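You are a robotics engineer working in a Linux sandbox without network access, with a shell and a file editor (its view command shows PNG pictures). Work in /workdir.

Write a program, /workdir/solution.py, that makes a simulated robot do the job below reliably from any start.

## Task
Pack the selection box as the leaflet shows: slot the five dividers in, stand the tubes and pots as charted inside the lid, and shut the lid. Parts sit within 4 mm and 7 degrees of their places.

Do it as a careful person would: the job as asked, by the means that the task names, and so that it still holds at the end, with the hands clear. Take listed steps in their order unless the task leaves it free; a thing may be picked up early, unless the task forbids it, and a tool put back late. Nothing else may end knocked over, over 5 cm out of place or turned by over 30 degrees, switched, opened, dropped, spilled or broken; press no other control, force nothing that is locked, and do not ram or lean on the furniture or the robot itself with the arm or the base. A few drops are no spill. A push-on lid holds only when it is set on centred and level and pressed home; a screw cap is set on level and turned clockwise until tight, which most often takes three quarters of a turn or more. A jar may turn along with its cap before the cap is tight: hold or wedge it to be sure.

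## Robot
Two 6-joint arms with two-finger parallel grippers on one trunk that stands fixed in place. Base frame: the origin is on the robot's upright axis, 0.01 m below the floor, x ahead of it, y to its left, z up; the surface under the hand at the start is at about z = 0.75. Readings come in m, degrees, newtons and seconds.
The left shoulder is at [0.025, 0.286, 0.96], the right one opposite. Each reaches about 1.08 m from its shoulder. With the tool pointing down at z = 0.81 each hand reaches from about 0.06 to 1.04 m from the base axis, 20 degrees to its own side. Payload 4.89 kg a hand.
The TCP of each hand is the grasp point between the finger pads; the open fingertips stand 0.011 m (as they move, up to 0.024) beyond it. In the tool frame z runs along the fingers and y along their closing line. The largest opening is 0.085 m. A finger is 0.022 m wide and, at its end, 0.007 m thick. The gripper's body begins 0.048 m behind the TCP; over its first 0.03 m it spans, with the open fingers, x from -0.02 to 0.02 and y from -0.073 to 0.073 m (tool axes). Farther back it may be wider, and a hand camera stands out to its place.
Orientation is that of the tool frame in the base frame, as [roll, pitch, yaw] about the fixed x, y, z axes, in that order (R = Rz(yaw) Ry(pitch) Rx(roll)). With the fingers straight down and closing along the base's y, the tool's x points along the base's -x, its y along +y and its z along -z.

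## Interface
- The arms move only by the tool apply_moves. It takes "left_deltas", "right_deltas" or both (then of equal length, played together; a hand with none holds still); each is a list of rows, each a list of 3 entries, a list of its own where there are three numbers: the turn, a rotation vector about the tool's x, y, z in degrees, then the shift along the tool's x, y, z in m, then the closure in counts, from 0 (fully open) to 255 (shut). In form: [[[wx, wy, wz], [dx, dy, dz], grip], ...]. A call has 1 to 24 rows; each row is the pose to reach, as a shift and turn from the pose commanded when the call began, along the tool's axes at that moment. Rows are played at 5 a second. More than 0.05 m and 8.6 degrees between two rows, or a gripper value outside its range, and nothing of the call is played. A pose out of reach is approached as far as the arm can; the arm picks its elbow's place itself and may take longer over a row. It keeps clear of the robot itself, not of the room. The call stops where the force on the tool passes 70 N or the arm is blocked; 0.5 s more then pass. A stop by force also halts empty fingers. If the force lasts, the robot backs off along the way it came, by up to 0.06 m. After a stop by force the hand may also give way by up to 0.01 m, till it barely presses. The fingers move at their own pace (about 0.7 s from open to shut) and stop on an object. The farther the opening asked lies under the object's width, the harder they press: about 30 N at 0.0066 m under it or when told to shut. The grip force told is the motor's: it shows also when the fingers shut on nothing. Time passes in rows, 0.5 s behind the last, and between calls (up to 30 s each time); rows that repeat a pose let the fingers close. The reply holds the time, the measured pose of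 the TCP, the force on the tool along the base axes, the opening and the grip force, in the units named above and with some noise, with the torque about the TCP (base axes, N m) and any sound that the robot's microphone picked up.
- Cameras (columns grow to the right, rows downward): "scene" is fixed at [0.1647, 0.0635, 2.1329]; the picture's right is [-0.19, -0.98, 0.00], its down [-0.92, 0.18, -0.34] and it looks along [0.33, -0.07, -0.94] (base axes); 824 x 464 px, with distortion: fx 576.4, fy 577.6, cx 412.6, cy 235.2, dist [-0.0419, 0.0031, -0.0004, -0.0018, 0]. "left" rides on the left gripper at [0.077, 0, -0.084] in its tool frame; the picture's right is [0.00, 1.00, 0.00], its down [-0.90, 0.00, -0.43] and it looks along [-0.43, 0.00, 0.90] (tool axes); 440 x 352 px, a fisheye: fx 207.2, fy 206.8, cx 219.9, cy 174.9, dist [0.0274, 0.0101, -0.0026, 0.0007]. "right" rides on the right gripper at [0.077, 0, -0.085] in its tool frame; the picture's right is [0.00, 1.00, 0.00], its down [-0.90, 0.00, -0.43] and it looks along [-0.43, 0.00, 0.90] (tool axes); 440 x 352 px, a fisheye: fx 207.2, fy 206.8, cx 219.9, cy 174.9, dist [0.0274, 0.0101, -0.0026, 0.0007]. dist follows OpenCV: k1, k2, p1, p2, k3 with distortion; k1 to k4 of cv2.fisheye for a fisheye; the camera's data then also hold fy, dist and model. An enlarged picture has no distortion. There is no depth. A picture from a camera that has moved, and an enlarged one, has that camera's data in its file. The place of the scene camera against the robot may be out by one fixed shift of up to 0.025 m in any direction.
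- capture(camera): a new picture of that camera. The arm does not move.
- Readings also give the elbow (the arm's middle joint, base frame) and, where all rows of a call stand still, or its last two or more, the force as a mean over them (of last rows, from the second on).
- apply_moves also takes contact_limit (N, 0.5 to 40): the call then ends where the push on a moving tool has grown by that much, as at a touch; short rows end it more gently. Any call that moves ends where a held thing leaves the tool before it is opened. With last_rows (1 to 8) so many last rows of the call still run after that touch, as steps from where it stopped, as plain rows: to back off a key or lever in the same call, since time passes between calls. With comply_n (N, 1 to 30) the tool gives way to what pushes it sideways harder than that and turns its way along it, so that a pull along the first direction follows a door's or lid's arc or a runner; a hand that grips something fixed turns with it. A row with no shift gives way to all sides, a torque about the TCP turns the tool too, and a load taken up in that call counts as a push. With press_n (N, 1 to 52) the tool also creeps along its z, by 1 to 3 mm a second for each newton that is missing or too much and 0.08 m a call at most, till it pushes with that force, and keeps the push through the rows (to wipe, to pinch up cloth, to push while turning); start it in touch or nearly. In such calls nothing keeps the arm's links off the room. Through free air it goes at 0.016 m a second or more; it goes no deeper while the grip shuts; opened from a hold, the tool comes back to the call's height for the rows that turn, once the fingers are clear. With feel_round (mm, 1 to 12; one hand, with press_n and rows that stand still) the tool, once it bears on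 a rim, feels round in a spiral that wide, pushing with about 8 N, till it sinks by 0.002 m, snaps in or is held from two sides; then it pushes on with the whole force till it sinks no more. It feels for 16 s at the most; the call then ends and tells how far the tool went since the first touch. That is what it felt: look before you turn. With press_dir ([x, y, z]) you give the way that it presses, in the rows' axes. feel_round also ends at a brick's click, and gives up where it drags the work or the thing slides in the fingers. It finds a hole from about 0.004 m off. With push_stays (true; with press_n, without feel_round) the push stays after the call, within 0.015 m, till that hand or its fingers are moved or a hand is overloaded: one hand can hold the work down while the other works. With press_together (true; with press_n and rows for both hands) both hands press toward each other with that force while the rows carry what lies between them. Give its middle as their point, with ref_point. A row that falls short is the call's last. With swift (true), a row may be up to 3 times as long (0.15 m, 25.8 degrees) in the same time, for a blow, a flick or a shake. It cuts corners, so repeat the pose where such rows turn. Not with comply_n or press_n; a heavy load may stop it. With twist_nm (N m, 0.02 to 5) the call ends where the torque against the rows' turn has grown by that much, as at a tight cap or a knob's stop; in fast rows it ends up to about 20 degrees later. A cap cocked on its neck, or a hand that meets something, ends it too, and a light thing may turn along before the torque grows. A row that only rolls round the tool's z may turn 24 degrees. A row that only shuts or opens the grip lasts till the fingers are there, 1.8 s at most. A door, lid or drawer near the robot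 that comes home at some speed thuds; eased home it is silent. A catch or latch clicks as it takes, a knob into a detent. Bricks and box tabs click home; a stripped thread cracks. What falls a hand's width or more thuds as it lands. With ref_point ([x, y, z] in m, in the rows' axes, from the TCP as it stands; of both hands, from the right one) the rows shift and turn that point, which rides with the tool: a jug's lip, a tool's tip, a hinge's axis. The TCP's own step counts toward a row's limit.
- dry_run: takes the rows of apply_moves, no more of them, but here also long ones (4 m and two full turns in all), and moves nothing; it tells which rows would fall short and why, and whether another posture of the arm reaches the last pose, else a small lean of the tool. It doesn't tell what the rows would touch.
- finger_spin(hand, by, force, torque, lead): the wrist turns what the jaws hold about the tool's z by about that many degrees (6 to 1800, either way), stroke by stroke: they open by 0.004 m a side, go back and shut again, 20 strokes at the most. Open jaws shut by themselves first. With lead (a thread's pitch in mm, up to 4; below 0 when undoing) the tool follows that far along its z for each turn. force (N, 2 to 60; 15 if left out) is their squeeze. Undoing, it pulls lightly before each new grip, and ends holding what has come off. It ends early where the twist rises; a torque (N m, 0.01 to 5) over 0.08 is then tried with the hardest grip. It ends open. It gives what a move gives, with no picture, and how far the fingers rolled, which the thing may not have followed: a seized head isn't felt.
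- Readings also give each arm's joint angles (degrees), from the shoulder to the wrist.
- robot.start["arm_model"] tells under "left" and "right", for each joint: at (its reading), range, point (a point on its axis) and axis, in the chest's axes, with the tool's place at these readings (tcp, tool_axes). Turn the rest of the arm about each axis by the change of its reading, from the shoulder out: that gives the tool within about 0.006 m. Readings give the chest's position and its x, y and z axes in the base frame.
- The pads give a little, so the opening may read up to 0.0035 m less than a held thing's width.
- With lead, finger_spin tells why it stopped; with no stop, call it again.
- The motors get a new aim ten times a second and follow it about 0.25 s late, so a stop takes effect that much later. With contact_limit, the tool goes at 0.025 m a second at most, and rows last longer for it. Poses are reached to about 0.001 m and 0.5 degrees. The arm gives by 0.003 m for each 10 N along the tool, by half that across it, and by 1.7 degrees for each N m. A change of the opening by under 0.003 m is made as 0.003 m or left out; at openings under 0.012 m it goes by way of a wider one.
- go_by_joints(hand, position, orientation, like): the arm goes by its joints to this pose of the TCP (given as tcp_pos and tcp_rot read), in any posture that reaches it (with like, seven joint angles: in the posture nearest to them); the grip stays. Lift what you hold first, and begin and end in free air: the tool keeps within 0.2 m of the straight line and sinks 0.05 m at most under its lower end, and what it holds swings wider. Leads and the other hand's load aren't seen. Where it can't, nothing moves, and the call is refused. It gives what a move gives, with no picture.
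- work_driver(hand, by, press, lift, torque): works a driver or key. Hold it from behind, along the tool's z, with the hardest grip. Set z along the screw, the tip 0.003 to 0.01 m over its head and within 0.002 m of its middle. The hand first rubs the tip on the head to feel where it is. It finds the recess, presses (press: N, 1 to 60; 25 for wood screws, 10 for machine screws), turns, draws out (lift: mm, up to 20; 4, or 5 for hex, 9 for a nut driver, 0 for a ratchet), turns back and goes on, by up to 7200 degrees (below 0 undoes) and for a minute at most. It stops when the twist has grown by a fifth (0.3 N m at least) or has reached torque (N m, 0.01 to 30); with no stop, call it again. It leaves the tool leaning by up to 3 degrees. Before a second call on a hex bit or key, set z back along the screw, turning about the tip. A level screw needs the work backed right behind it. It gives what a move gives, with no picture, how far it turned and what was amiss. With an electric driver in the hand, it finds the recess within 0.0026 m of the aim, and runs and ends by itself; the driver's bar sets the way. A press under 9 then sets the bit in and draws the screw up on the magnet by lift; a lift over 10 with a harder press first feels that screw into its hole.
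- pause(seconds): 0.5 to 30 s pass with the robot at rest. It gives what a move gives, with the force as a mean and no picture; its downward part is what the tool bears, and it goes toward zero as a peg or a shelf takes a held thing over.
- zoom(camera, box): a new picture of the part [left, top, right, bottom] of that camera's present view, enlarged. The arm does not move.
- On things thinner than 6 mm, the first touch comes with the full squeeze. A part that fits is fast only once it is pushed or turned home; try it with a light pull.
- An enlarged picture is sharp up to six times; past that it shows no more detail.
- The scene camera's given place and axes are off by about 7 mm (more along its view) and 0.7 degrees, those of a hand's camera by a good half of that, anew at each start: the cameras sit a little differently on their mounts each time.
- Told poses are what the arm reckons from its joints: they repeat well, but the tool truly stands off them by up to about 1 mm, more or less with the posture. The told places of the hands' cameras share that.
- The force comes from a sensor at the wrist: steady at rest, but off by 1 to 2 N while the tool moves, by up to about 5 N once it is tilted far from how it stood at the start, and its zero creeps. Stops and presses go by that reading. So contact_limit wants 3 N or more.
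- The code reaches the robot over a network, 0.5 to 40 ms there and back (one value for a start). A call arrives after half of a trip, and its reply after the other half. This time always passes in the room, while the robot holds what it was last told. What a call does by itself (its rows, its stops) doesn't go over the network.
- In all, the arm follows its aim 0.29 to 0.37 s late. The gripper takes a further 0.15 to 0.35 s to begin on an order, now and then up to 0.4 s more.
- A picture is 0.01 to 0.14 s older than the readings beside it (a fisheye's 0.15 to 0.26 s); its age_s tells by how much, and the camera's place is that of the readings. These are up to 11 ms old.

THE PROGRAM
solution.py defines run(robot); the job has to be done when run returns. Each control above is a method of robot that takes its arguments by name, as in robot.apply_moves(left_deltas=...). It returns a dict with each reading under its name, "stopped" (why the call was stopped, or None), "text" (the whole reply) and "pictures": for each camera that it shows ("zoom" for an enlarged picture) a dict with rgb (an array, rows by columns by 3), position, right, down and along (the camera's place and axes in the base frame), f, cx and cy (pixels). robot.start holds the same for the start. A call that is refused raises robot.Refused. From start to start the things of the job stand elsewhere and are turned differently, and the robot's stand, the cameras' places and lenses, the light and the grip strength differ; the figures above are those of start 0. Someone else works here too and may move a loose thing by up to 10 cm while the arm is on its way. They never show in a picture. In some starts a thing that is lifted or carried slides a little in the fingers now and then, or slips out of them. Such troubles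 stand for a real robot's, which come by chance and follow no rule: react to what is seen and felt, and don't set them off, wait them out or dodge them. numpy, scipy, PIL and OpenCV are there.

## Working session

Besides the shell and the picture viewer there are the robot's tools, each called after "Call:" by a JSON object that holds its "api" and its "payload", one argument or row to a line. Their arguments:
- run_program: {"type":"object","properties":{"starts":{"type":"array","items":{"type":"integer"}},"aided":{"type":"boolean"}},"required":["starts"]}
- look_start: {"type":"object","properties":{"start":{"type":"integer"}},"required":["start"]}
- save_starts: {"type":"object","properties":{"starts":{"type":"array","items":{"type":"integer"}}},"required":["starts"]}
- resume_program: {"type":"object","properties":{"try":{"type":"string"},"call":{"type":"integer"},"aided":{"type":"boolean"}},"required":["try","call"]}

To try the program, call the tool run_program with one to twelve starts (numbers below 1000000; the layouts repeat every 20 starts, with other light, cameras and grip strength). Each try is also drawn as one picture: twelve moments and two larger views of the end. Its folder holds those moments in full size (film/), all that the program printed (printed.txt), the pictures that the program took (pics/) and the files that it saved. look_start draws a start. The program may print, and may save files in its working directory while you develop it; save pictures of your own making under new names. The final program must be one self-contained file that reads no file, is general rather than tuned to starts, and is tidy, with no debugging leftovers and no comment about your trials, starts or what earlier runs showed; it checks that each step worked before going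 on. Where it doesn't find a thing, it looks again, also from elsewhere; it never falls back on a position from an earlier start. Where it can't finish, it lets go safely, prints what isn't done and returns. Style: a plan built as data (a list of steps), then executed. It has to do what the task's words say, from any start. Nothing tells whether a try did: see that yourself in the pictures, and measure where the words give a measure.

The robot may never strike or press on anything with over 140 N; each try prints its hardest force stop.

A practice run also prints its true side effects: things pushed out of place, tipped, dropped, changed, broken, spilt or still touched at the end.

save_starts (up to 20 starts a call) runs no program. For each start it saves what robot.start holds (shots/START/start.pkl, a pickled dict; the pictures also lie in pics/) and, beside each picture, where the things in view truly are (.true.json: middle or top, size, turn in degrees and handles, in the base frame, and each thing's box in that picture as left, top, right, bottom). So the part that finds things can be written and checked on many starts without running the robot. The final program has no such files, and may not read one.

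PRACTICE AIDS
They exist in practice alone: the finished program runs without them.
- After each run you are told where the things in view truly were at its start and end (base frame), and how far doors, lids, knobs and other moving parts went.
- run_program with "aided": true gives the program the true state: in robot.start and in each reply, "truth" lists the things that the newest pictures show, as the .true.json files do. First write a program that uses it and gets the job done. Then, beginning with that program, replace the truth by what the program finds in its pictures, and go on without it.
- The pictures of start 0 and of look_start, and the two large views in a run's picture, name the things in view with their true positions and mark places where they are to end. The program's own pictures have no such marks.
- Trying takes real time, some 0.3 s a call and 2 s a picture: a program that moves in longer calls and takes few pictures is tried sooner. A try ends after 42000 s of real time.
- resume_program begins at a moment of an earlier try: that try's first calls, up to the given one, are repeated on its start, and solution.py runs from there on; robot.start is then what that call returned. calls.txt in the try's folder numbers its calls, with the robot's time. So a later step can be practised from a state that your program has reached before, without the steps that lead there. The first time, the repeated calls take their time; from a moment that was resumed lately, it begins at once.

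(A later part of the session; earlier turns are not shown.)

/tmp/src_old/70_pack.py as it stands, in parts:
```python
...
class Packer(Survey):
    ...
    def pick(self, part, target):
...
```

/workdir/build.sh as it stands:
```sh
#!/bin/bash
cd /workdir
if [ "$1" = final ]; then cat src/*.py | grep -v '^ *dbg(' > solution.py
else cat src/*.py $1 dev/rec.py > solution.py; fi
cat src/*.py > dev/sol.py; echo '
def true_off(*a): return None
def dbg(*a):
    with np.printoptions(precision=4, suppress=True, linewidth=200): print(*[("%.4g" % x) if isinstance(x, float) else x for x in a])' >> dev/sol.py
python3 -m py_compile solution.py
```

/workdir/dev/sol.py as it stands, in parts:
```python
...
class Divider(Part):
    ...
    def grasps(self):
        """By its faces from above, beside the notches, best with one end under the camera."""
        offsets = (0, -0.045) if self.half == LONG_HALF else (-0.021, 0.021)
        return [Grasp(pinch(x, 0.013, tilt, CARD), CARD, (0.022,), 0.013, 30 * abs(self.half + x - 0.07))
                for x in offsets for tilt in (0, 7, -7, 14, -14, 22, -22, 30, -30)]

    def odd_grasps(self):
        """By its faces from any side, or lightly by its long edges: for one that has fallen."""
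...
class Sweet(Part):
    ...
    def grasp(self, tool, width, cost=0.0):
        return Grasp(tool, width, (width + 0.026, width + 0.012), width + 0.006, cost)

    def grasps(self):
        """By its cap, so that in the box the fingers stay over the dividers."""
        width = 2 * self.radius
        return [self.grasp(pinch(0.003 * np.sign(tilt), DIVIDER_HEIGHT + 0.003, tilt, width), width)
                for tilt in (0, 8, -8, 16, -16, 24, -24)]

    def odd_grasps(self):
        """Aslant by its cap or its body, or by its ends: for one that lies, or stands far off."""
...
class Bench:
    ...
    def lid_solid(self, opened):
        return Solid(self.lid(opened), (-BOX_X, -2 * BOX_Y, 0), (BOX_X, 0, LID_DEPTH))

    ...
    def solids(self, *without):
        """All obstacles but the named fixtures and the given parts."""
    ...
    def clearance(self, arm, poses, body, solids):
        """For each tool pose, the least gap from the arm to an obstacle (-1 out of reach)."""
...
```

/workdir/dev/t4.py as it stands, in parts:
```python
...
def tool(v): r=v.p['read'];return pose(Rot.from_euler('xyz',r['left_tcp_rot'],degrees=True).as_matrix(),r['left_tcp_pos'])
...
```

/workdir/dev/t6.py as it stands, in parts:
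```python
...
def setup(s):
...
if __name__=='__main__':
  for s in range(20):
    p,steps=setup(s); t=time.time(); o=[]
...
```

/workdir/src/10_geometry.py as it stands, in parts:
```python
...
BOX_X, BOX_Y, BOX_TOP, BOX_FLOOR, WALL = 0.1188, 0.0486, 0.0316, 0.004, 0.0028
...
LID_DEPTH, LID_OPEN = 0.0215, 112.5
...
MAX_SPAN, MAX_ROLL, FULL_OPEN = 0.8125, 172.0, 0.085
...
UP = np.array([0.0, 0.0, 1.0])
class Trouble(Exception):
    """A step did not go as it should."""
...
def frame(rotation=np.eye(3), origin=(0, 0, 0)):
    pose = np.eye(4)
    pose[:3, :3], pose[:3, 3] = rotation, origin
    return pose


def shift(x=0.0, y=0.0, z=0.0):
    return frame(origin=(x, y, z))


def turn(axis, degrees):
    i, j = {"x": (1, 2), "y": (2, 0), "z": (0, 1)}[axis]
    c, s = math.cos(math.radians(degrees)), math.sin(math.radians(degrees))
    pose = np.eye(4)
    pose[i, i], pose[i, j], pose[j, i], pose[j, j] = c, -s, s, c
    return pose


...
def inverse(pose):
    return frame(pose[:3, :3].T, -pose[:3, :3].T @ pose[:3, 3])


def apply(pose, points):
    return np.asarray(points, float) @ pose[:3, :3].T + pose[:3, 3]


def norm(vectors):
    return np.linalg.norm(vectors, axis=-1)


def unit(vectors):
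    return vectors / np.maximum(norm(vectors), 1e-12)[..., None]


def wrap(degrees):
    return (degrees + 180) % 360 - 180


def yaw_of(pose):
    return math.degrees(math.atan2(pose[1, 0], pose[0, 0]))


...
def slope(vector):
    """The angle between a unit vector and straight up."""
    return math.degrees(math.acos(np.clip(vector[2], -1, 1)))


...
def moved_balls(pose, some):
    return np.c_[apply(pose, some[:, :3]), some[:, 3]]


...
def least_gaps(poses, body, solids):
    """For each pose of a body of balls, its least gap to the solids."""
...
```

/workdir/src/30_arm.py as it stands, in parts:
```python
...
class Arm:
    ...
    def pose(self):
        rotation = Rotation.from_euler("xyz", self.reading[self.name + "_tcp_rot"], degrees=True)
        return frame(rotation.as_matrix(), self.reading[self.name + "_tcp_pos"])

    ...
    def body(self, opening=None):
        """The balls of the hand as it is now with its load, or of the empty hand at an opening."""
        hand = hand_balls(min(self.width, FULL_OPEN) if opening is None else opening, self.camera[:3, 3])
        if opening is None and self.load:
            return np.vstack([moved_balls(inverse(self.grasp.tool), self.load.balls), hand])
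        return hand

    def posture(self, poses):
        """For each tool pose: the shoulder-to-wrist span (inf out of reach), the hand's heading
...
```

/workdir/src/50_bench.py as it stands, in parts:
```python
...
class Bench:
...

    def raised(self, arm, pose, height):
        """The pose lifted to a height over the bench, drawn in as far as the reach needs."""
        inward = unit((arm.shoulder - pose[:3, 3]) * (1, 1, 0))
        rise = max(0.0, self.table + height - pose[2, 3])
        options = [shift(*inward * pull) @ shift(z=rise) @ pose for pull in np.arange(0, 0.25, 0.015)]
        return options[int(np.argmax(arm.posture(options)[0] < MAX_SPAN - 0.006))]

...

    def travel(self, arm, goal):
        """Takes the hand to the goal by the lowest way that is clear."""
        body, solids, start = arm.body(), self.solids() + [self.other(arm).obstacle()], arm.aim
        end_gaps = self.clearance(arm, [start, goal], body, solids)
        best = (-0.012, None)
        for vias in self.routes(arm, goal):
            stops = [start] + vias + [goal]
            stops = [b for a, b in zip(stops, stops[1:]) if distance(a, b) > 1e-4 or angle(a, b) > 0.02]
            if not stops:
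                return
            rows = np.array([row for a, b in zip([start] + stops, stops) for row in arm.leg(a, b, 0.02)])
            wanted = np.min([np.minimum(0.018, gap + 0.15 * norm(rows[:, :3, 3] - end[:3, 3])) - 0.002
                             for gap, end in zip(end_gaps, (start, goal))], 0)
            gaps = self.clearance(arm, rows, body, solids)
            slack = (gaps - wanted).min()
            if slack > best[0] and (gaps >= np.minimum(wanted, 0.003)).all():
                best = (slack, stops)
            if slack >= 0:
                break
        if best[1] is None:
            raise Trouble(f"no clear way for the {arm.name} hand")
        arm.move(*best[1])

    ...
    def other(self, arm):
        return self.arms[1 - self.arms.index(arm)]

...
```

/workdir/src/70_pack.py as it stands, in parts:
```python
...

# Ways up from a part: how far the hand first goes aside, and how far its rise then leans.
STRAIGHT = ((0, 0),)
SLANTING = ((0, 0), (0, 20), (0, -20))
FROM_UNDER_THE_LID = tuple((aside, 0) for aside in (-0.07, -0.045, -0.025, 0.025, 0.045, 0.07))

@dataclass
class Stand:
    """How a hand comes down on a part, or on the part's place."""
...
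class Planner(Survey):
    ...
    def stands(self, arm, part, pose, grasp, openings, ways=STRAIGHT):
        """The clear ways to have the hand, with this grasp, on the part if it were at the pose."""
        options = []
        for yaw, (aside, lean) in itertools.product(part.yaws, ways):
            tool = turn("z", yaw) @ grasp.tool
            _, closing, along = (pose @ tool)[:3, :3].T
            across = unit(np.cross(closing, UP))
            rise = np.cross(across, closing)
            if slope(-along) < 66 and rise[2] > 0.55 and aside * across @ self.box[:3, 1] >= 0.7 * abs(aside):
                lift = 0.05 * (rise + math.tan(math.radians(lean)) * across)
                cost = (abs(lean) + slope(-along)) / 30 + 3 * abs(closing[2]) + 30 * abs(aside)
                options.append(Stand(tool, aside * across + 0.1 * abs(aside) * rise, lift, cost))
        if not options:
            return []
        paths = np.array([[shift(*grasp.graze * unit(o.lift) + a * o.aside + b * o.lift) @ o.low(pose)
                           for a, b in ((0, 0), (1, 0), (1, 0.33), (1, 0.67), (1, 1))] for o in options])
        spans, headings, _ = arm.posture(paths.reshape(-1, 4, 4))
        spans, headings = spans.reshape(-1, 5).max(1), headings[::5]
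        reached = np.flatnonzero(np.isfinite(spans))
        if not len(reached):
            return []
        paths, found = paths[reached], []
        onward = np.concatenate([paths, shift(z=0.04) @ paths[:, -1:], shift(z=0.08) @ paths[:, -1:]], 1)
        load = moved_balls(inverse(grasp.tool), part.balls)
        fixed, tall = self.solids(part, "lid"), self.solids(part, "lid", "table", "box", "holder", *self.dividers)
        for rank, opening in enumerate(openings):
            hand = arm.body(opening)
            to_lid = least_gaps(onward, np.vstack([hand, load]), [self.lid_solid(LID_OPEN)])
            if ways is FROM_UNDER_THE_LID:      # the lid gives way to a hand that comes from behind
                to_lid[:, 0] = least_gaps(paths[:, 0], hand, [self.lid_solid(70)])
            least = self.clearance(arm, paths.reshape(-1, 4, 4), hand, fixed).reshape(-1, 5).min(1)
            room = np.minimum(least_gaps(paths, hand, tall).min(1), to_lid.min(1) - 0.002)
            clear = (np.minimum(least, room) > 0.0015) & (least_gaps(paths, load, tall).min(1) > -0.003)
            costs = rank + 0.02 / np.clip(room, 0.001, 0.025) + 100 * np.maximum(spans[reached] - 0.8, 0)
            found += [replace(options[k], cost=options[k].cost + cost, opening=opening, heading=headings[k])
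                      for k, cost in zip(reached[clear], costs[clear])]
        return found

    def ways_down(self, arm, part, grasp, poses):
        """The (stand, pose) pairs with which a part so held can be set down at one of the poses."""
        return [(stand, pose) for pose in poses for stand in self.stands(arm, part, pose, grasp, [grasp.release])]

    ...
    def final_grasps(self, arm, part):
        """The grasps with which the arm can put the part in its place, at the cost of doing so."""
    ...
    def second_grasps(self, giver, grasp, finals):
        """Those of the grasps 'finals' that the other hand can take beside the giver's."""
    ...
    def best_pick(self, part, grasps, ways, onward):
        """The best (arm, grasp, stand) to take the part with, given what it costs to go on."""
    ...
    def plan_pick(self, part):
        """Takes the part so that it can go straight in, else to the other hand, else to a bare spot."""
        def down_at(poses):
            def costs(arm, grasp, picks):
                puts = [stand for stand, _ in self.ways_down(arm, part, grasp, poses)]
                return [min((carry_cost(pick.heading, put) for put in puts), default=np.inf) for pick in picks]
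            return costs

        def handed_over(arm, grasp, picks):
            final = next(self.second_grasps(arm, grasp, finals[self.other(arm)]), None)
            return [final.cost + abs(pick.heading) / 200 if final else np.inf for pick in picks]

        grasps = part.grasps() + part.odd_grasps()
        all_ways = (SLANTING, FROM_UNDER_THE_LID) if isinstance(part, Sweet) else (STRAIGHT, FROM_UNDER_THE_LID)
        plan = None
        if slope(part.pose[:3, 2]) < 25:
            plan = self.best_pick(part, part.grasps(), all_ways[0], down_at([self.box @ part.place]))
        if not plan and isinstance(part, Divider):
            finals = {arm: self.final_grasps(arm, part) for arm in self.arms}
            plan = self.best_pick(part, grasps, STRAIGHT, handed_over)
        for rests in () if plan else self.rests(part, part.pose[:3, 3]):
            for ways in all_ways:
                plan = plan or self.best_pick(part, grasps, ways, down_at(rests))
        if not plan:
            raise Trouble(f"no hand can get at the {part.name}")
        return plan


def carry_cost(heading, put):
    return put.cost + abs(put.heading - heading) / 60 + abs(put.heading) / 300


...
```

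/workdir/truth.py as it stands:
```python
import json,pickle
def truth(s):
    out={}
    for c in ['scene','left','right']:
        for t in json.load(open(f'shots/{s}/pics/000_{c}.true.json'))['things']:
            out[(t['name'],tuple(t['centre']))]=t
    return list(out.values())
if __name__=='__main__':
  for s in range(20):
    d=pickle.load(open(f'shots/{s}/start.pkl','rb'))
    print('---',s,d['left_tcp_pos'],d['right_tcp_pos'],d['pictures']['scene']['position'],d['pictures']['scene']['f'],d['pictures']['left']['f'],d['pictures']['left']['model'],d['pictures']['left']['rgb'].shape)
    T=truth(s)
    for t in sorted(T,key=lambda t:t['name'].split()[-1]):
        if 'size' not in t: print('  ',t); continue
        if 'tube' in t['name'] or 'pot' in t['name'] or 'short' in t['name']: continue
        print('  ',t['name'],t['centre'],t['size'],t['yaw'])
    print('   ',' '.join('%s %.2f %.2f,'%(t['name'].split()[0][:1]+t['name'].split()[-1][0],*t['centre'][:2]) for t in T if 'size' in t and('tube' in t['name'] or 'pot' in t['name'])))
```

```bash
cd /workdir && python3 - <<'E'
import re
p='src/70_pack.py'; s=open(p).read()
old=s[s.index("        for rank, opening in enumerate(openings):"):s.index("            costs = rank + 0.02")]
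new='''        lid, first = [self.lid_solid(LID_OPEN)], int(ways is FROM_UNDER_THE_LID)
        load_clear = ((least_gaps(paths, load, tall).min(1) > -0.003)
                      & (least_gaps(onward[:, first:], load, lid).min(1) > 0.002))
        for rank, opening in enumerate(openings):
            hand = arm.body(opening)
            to_lid = least_gaps(onward, hand, lid)
            if first:       # the lid gives way to a hand that comes from behind
                to_lid[:, 0] = least_gaps(paths[:, 0], hand, [self.lid_solid(70)])
            least = self.clearance(arm, paths.reshape(-1, 4, 4), hand, fixed).reshape(-1, 5).min(1)
            room = np.minimum(least_gaps(paths, hand, tall).min(1), to_lid.min(1) - 0.002)
            clear = (np.minimum(least, room) > 0.0015) & load_clear
'''
s=s.replace(old,new)
open(p,'w').write(s)
E
./build.sh && cat > dev/t7.py <<'E'
from t6 import *
for s in (14,3):
  p,steps=setup(s)
  for part,place in steps[:4]: part.pose=p.box@place
  part=steps[4][0]
  print(s, 'part in box frame', apply(inverse(p.box),part.pose[:3,3]), wrap(yaw_of(part.pose)-yaw_of(p.box)))
  for arm in p.arms:
    for g in part.grasps():
        st=p.stands(arm,part,part.pose,g,g.openings)
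        if st: print(arm.name, g.tool[0,3].round(3), [round(x.cost,1) for x in st], [round(x.cost,1) for x,_ in p.ways_down(arm,part,g,[p.box@part.place])])
E
PYTHONPATH=dev python3 dev/t7.py
```

```text
Traceback (most recent call last):
  File "/workdir/dev/t7.py", line 1, in <module>
    from t6 import *
  File "/workdir/dev/t6.py", line 2, in <module>
    from sol import *
  File "/workdir/dev/sol.py", line 10, in <module>
    import cv2
ModuleNotFoundError: No module named 'cv2'
```

View /workdir/shots/14/pics/000_scene.png

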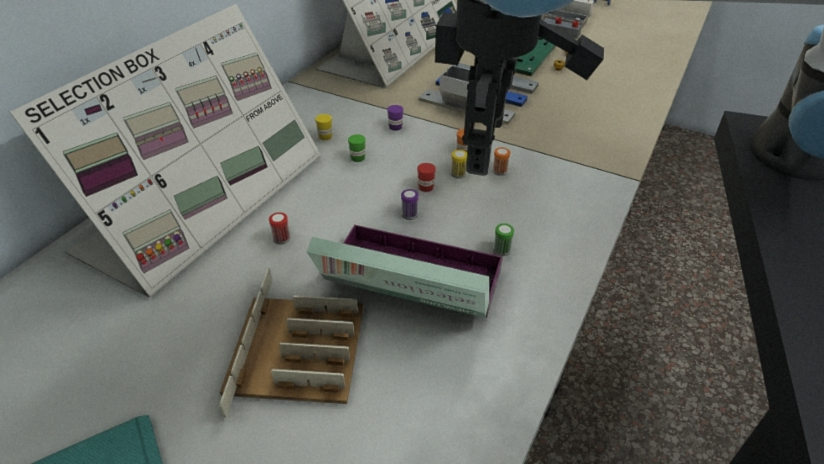

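```bash
cd /workdir && python3 dev/t7.py
```

```text
14 part in box frame [0.0966529  0.11360318 0.0076    ] 14.0
3 part in box frame [-0.01080538  0.15248198  0.0076    ] 23.0
left -0.03 [np.float64(9.3)] []
left -0.033 [np.float64(3.8)] []
left 0.03 [np.float64(9.3)] []
left 0.033 [np.float64(3.8)] []
right 0.03 [np.float64(9.3)] [np.float64(1.5)]
right 0.033 [np.float64(3.8)] []
```

```bash
cd /workdir && python3 - <<'E'
p='src/50_bench.py'; s=open(p).read()
old=s[s.index("    def raised(self"):s.index("    def travel(self")]
new='''    def lean(self, pose):
        """How far the way up from a pose goes aside for each metre: the open lid overhangs its back."""
        if self.box is not None:
            x, y, _ = apply(inverse(self.box), pose[:3, 3])
            if abs(x) < BOX_X + 0.08 and BOX_Y < y < 0.2:
                return 0.45 * self.box[:3, 1]
        return np.zeros(3)

    def raised(self, arm, pose, height, leaning):
        """The pose lifted to a height over the bench, drawn in as far as the reach needs."""
        inward = unit((arm.shoulder - pose[:3, 3]) * (1, 1, 0))
        rise = max(0.0, self.table + height - pose[2, 3])
        up = rise * UP + leaning * min(rise, 0.1) * self.lean(pose)
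        options = [shift(*up + inward * pull) @ pose for pull in np.arange(0, 0.25, 0.015)]
        return options[int(np.argmax(arm.posture(options)[0] < MAX_SPAN - 0.006))]

    def routes(self, arm, goal):
        """Lists of poses by which to get to the goal, the shortest first."""
        yield []
        heights = (0.11, 0.13, 0.16, 0.19, 0.22, 0.26, 0.31, 0.36)
        leanings = {False, self.lean(arm.aim).any() or self.lean(goal).any()}
        for detour, height, leaning in itertools.product((False, True), heights, leanings):
            ends = [self.raised(arm, pose, height, leaning) for pose in (arm.aim, goal)]
            middle = (0.55, 0.2 * arm.side, self.table + height)
            yield ends[:1] + [frame(pose[:3, :3], middle) for pose in ends if detour] + ends[1:]

'''
s=s.replace(old,new); open(p,'w').write(s)
p='src/70_pack.py'; s=open(p).read()
s=s.replace('''        onward = np.concatenate([paths, shift(z=0.04) @ paths[:, -1:], shift(z=0.08) @ paths[:, -1:]], 1)
''','''        beyond = [shift(*rise * (UP + self.lean(pose))) @ paths[:, -1:] for rise in (0.04, 0.08)]
        onward = np.concatenate([paths, *beyond], 1)
''')
old=s[s.index("        grasps = part.grasps() + part.odd_grasps()"):s.index("def carry_cost")]
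new='''        def schemes(ways):
            """The grasps to choose from and what it costs to go on with them, the simplest first."""
            grasps = part.grasps() + part.odd_grasps()
            if slope(part.pose[:3, 2]) < 25:
                yield part.grasps(), down_at([self.box @ part.place])
            if isinstance(part, Divider):
                yield grasps, handed_over({arm: self.final_grasps(self.other(arm), part) for arm in self.arms})
            for rests in self.rests(part, part.pose[:3, 3]):
                yield grasps, down_at(rests)

        for ways in (SLANTING if isinstance(part, Sweet) else STRAIGHT, FROM_UNDER_THE_LID):
            for grasps, onward in schemes(ways):
                plan = self.best_pick(part, grasps, ways, onward)
                if plan:
                    return plan
        raise Trouble(f"no hand can get at the {part.name}")


'''
s=s.replace(old,new)
old=s[s.index("        def handed_over(arm"):s.index("        def schemes")]
new='''        def handed_over(finals):
            def costs(arm, grasp, picks):
                final = next(self.second_grasps(arm, grasp, finals[arm]), None)
                return [final.cost + abs(pick.heading) / 200 if final else np.inf for pick in picks]
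            return costs

'''
s=s.replace(old,new)
open(p,'w').write(s)
E
./build.sh && python3 dev/t7.py; nproc; sed -i 's/for s in range(20):/for s in (map(int,sys.argv[1:]) if sys.argv[1:] else range(20)):/' dev/t6.py; time python3 dev/t6.py
```

```text
14 part in box frame [0.0966529  0.11360318 0.0076    ] 14.0
3 part in box frame [-0.01080538  0.15248198  0.0076    ] 23.0
left -0.03 [np.float64(9.3)] []
left -0.033 [np.float64(3.8)] []
left 0.03 [np.float64(9.3)] []
left 0.033 [np.float64(3.8)] []
right 0.03 [np.float64(9.3)] [np.float64(1.5)]
right 0.033 [np.float64(3.8)] []
2
0 l0:1+2 l0:1+2 l0:1+2 l0:1+2 l0:1+2 r0:1+1 r0:1+4 r8:1+4 r8:1+4 r8:1+4 r0:1+1 r8:1+3 l0:1+3 l0:1+3 r0:1+3 16s
1 l0:1+2 l0:1+2 l0:1+2 l0:1+2 l7:1+1 r0:1+1 r8:1+4 r8:1+4 r8:1+4 r8:2+5 r8:1+1 l0:1+3 r16:1+3 ? r0:1+1 7s
2 l0:1+2 l0:1+2 l0:1+2 l0:1+2 l0:1+2 r0:1+1 r0:1+4 r8:1+4 r8:1+4 r8:1+4 r0:1+1 ? r0:1+1 r0:1+3 r0:1+3 11s
3 l0:1+2 l7:1+1 l7:1+1 l0:1+2 r22:9+2 r0:1+1 l8:1+4 r8:1+4 r0:1+4 r8:1+4 r0:1+1 r0:1+3 r0:1+3 r0:1+3 r0:1+3 15s
4 l0:1+2 l7:1+1 l7:1+1 l0:1+2 l0:1+2 l0:1+1 r8:1+4 r8:1+4 r8:1+4 r8:1+4 r0:1+1 r0:1+3 l0:1+3 r0:1+3 l0:1+3 15s
5 l0:1+2 l0:1+2 l0:1+2 l0:1+2 l0:1+2 r0:1+1 l8:2+4 r0:1+4 l0:1+4 r0:1+4 r8:1+1 r0:1+3 r0:1+3 l24:3+4 r0:1+3 15s
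6 l0:1+2 l7:1+1 l7:1+1 l7:1+1 l7:1+1 l0:1+1 r8:1+4 l8:1+4 r8:1+4 r8:1+4 r0:1+1 r0:1+3 r0:1+3 r0:1+3 l0:1+3 15s
7 l0:1+2 l0:1+2 l0:1+2 l0:1+2 l0:1+2 r0:1+2 l24:2+4 r0:1+4 r0:1+4 r24:2+4 r0:1+1 l0:3+3NUDGE r24:3+4 l0:1+3 r0:1+3 16s
8 l0:1+2 l7:1+1 l7:1+1 l7:1+1 l7:1+1 r0:1+1 r24:2+4 r8:1+4 r8:1+4 r8:1+4 l0:1+1 r0:1+3 r0:1+3 r0:1+3 l8:1+2 11s
9 l0:1+2 l0:1+2 l0:1+2 l0:1+2 l0:1+2 r0:1+1 r8:1+4 l8:1+4 r8:1+4 r8:1+4 r8:1+1 r0:1+3 r0:1+3 r0:1+3 r0:1+3 14s
10 l0:1+2 l7:1+1 l7:1+1 l7:1+1 l7:1+1 r0:1+1 r8:1+4 r8:1+4 r8:1+4 l8:1+4 r0:1+1 r8:1+2 r0:1+3 r16:3+3 l0:1+3 18s
11 l0:1+2 l0:1+2 l0:1+2 l0:1+2 l7:1+1 r24:2+2 l0:2+4 r24:2+4 l8:1+4 r24:2+4 ? r0:1+1 r24:5+4 l0:1+3 r0:1+3 9s
12 l0:1+2 l0:1+2 l0:1+2 l0:1+2 l0:1+2 l0:1+1 r24:2+4 l24:2+4 r8:1+4 r8:1+4 l0:1+1 r0:1+3 r0:1+3 r0:1+3 r0:1+3 13s
13 r7:1+2 l55:3RELAY r22:2+2 r0:1+2 r7:1+1 r0:1+1 r8:1+4 r8:1+4 r8:1+4 r8:1+4 r0:1+1 r16:3+3 r8:1+2 r0:1+3 r0:1+3 13s
14 l0:1+2 l7:1+1 l0:1+2 l22:2+2 -- l0:1+1 r8:1+4 r8:1+4 r8:1+4 r0:1+4 r0:1+1 r0:1+3 r0:1+3 r0:1+3 r0:1+3 14s
15 l0:1+2 l0:1+2 l0:1+2 l0:1+2 l7:1+1 r0:1+1 r8:1+4 r8:1+4 r8:1+4 r8:1+4 r0:1+1 r0:1+3 r0:1+3 r0:1+3 r24:3+4 13s
16 l0:1+2 l7:1+1 l7:1+1 l7:1+1 l7:1+1 r0:1+1 r8:1+4 r8:1+4 l8:1+4 r8:1+4 r0:1+1 r8:1+2 r0:1+3 r0:1+3 r0:1+3 15s
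17 l0:1+2 l0:1+2 l0:1+2 l0:1+2 l0:1+1 r0:1+1 r8:1+4 r0:1+4 r8:1+4 r0:1+4 r0:1+1 ? r0:1+1 r0:1+3 l8:1+2 13s
18 l0:1+2 l0:1+2 l0:1+2 l0:1+2 l0:1+2 l0:1+1 ? l8:1+2 l46:4RELAY l8:1+4 l0:1+1 l0:1+1 l0:1+3 l0:1+3 r0:1+3 12s
19 l0:1+2 l0:1+2 l0:1+2 l0:1+2 l0:1+2 r0:1+1 ? l0:1+1 r8:1+4 ? r0:1+1 r0:1+1 r0:1+3 r0:1+3 r0:1+1 10s
real	4m33.934s
user	4m33.926s
sys	0m0.172s
```

```bash
cd /workdir && cat > dev/t7.py <<'E'
from t6 import *
p,steps=setup(14)
for part,place in steps[:4]: part.pose=p.box@place
part=steps[4][0]; lid=[p.lid_solid(LID_OPEN)]
np.set_printoptions(precision=1,suppress=True,linewidth=200)
for arm in p.arms:
  for g in part.grasps()+part.odd_grasps():
    if g.width>0.01: continue
    for yaw in part.yaws:
        low=part.pose@turn('z',yaw)@g.tool
        if slope(-low[:3,2])>66 or not np.isfinite(arm.posture([low])[0][0]): continue
        path=[shift(z=z)@low for z in (0,0.025,0.05)]+[shift(*r*(UP+p.lean(part.pose)))@shift(z=0.05)@low for r in (0.04,0.08)]
        h=least_gaps(path,arm.body(0.022),lid)*1e3
        if h[0]>-5: print(arm.name,g.tool[0,3].round(3),yaw,round(slope(-low[:3,2])),apply(inverse(p.box),low[:3,3])*1e3,h,least_gaps(path,moved_balls(inverse(g.tool),part.balls),lid)*1e3,p.clearance(arm,path,arm.body(0.022),p.solids(part,'lid'))*1e3)
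E
python3 dev/t7.py
```

```text
left -0.027 180 14 [122.6 120.1  45.6] [ 2.7 -1.7 -0.4 12.3 50. ] [26.7 17.1  7.5 17.2 41.2] [ 5.5 28.8 50.  50.  50. ]
left -0.03 180 22 [125.7 120.8  45.8] [ 9.4  6.6  1.4 13.5 50. ] [26.7 17.1  7.5 17.2 41.2] [ 5.5 28.7 50.  50.  50. ]
left -0.033 180 30 [128.6 121.6  45.5] [15.8 10.8  2.6 14.5 50. ] [26.7 17.1  7.5 17.2 41.2] [    5.5    28.7    50.     50.  -1000. ]
left 0.027 0 14 [122.6 120.1  45.6] [ 2.7 -1.7 -0.4 12.3 50. ] [26.7 17.1  7.5 17.2 41.2] [ 5.5 28.8 50.  50.  50. ]
left 0.03 0 22 [125.7 120.8  45.8] [ 9.4  6.6  1.4 13.5 50. ] [26.7 17.1  7.5 17.2 41.2] [ 5.5 28.7 50.  50.  50. ]
left 0.033 0 30 [128.6 121.6  45.5] [15.8 10.8  2.6 14.5 50. ] [26.7 17.1  7.5 17.2 41.2] [    5.5    28.7    50.     50.  -1000. ]
left -0.042 180 30 [137.4 123.8  47.5] [24.4 16.5  9.3 18.3 50. ] [26.7 17.1  7.5 17.2 41.2] [    7.     30.7 -1000.  -1000.  -1000. ]
left -0.027 180 30 [122.8 120.1  47.5] [ 9.7  6.5 -1.8 13.9 50. ] [26.7 17.1  7.5 17.2 41.2] [ 7.  30.7 50.  50.  50. ]
left -0.012 180 30 [108.2 116.5  47.5] [-4.7 -6.8 -8.7 10.5 50. ] [26.7 17.1  7.5 17.2 41.2] [10.1 31.8 50.  50.  50. ]
left 0.012 0 30 [108.2 116.5  47.5] [-4.7 -6.8 -8.7 10.5 50. ] [26.7 17.1  7.5 17.2 41.2] [10.1 31.8 50.  50.  50. ]
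left 0.027 0 30 [122.8 120.1  47.5] [ 9.7  6.5 -1.8 13.9 50. ] [26.7 17.1  7.5 17.2 41.2] [ 7.  30.7 50.  50.  50. ]
left 0.042 0 30 [137.4 123.8  47.5] [24.4 16.5  9.3 18.3 50. ] [26.7 17.1  7.5 17.2 41.2] [    7.     30.7 -1000.  -1000.  -1000. ]
```

```bash
cd /workdir && python3 - <<'E'
p='src/70_pack.py'; s=open(p).read()
old=s[s.index("# Ways up from a part"):s.index("@dataclass\nclass Stand")]
new='''# Ways up from a part: how far the hand first goes aside, how far its rise then slants, and
# whether it backs away from the lid as it rises.
STRAIGHT = ((0, 0, False),)
UPRIGHT = STRAIGHT + ((0, 0, True),)
SLANTING = UPRIGHT + ((0, 20, False), (0, -20, False))
FROM_UNDER_THE_LID = tuple((aside, 0, False) for aside in (-0.07, -0.045, -0.025, 0.025, 0.045, 0.07))


'''
s=s.replace(old,new)
old=s[s.index("        options = []\n        for yaw, (aside, lean)"):s.index("        if not options:")]
new='''        options, lean = [], self.lean(pose)
        for yaw, (aside, slant, backs) in itertools.product(part.yaws, ways):
            tool = turn("z", yaw) @ grasp.tool
            _, closing, along = (pose @ tool)[:3, :3].T
            across = unit(np.cross(closing, UP))
            rise = np.cross(across, closing)
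            off_the_lid = aside * across @ self.box[:3, 1] >= 0.7 * abs(aside) and (lean.any() or not backs)
            if slope(-along) < 66 and rise[2] > 0.55 and off_the_lid:
                knee = aside * across + (0.1 * abs(aside) + 0.012 * backs) * rise
                lift = 0.05 * (rise + math.tan(math.radians(slant)) * across + backs * lean)
                cost = (abs(slant) + slope(-along)) / 30 + 3 * abs(closing[2]) + 30 * norm(knee)
                options.append(Stand(tool, knee, lift, cost))
'''
s=s.replace(old,new)
s=s.replace("(UP + self.lean(pose))) @ paths","(UP + lean)) @ paths")
s=s.replace("(SLANTING if isinstance(part, Sweet) else STRAIGHT,","(SLANTING if isinstance(part, Sweet) else UPRIGHT,")
open(p,'w').write(s)
E
./build.sh; (python3 dev/t6.py 14 3 & python3 dev/t6.py 7 5; wait)
```

```text
14 l0:1+2 l7:1+1 l0:1+2 l22:2+2 l22:5+2NUDGE l0:1+1 r8:1+4 r8:1+4 r8:1+4 r0:1+4 r0:1+1 r0:1+3 r0:1+3 r0:1+3 r0:1+3 13s
3 l0:1+2 l7:1+1 l7:1+1 l0:1+2 r22:9+2 r0:1+1 l8:1+4 r8:1+4 r0:1+4 r8:1+4 r0:1+1 r0:1+3 r0:1+3 r0:1+3 r0:1+3 16s
7 l0:1+2 l0:1+2 l0:1+2 l0:1+2 l0:1+2 r0:1+2 l24:2+4 r0:1+4 r0:1+4 r24:2+4 r0:1+1 l0:3+3NUDGE r24:3+4 l0:1+3 r0:1+3 19s
5 l0:1+2 l0:1+2 l0:1+2 l0:1+2 l0:1+2 r0:1+1 l8:2+4 r0:1+4 l0:1+4 r0:1+4 r8:1+1 r0:1+3 r0:1+3 l24:3+4 r0:1+3 17s
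```

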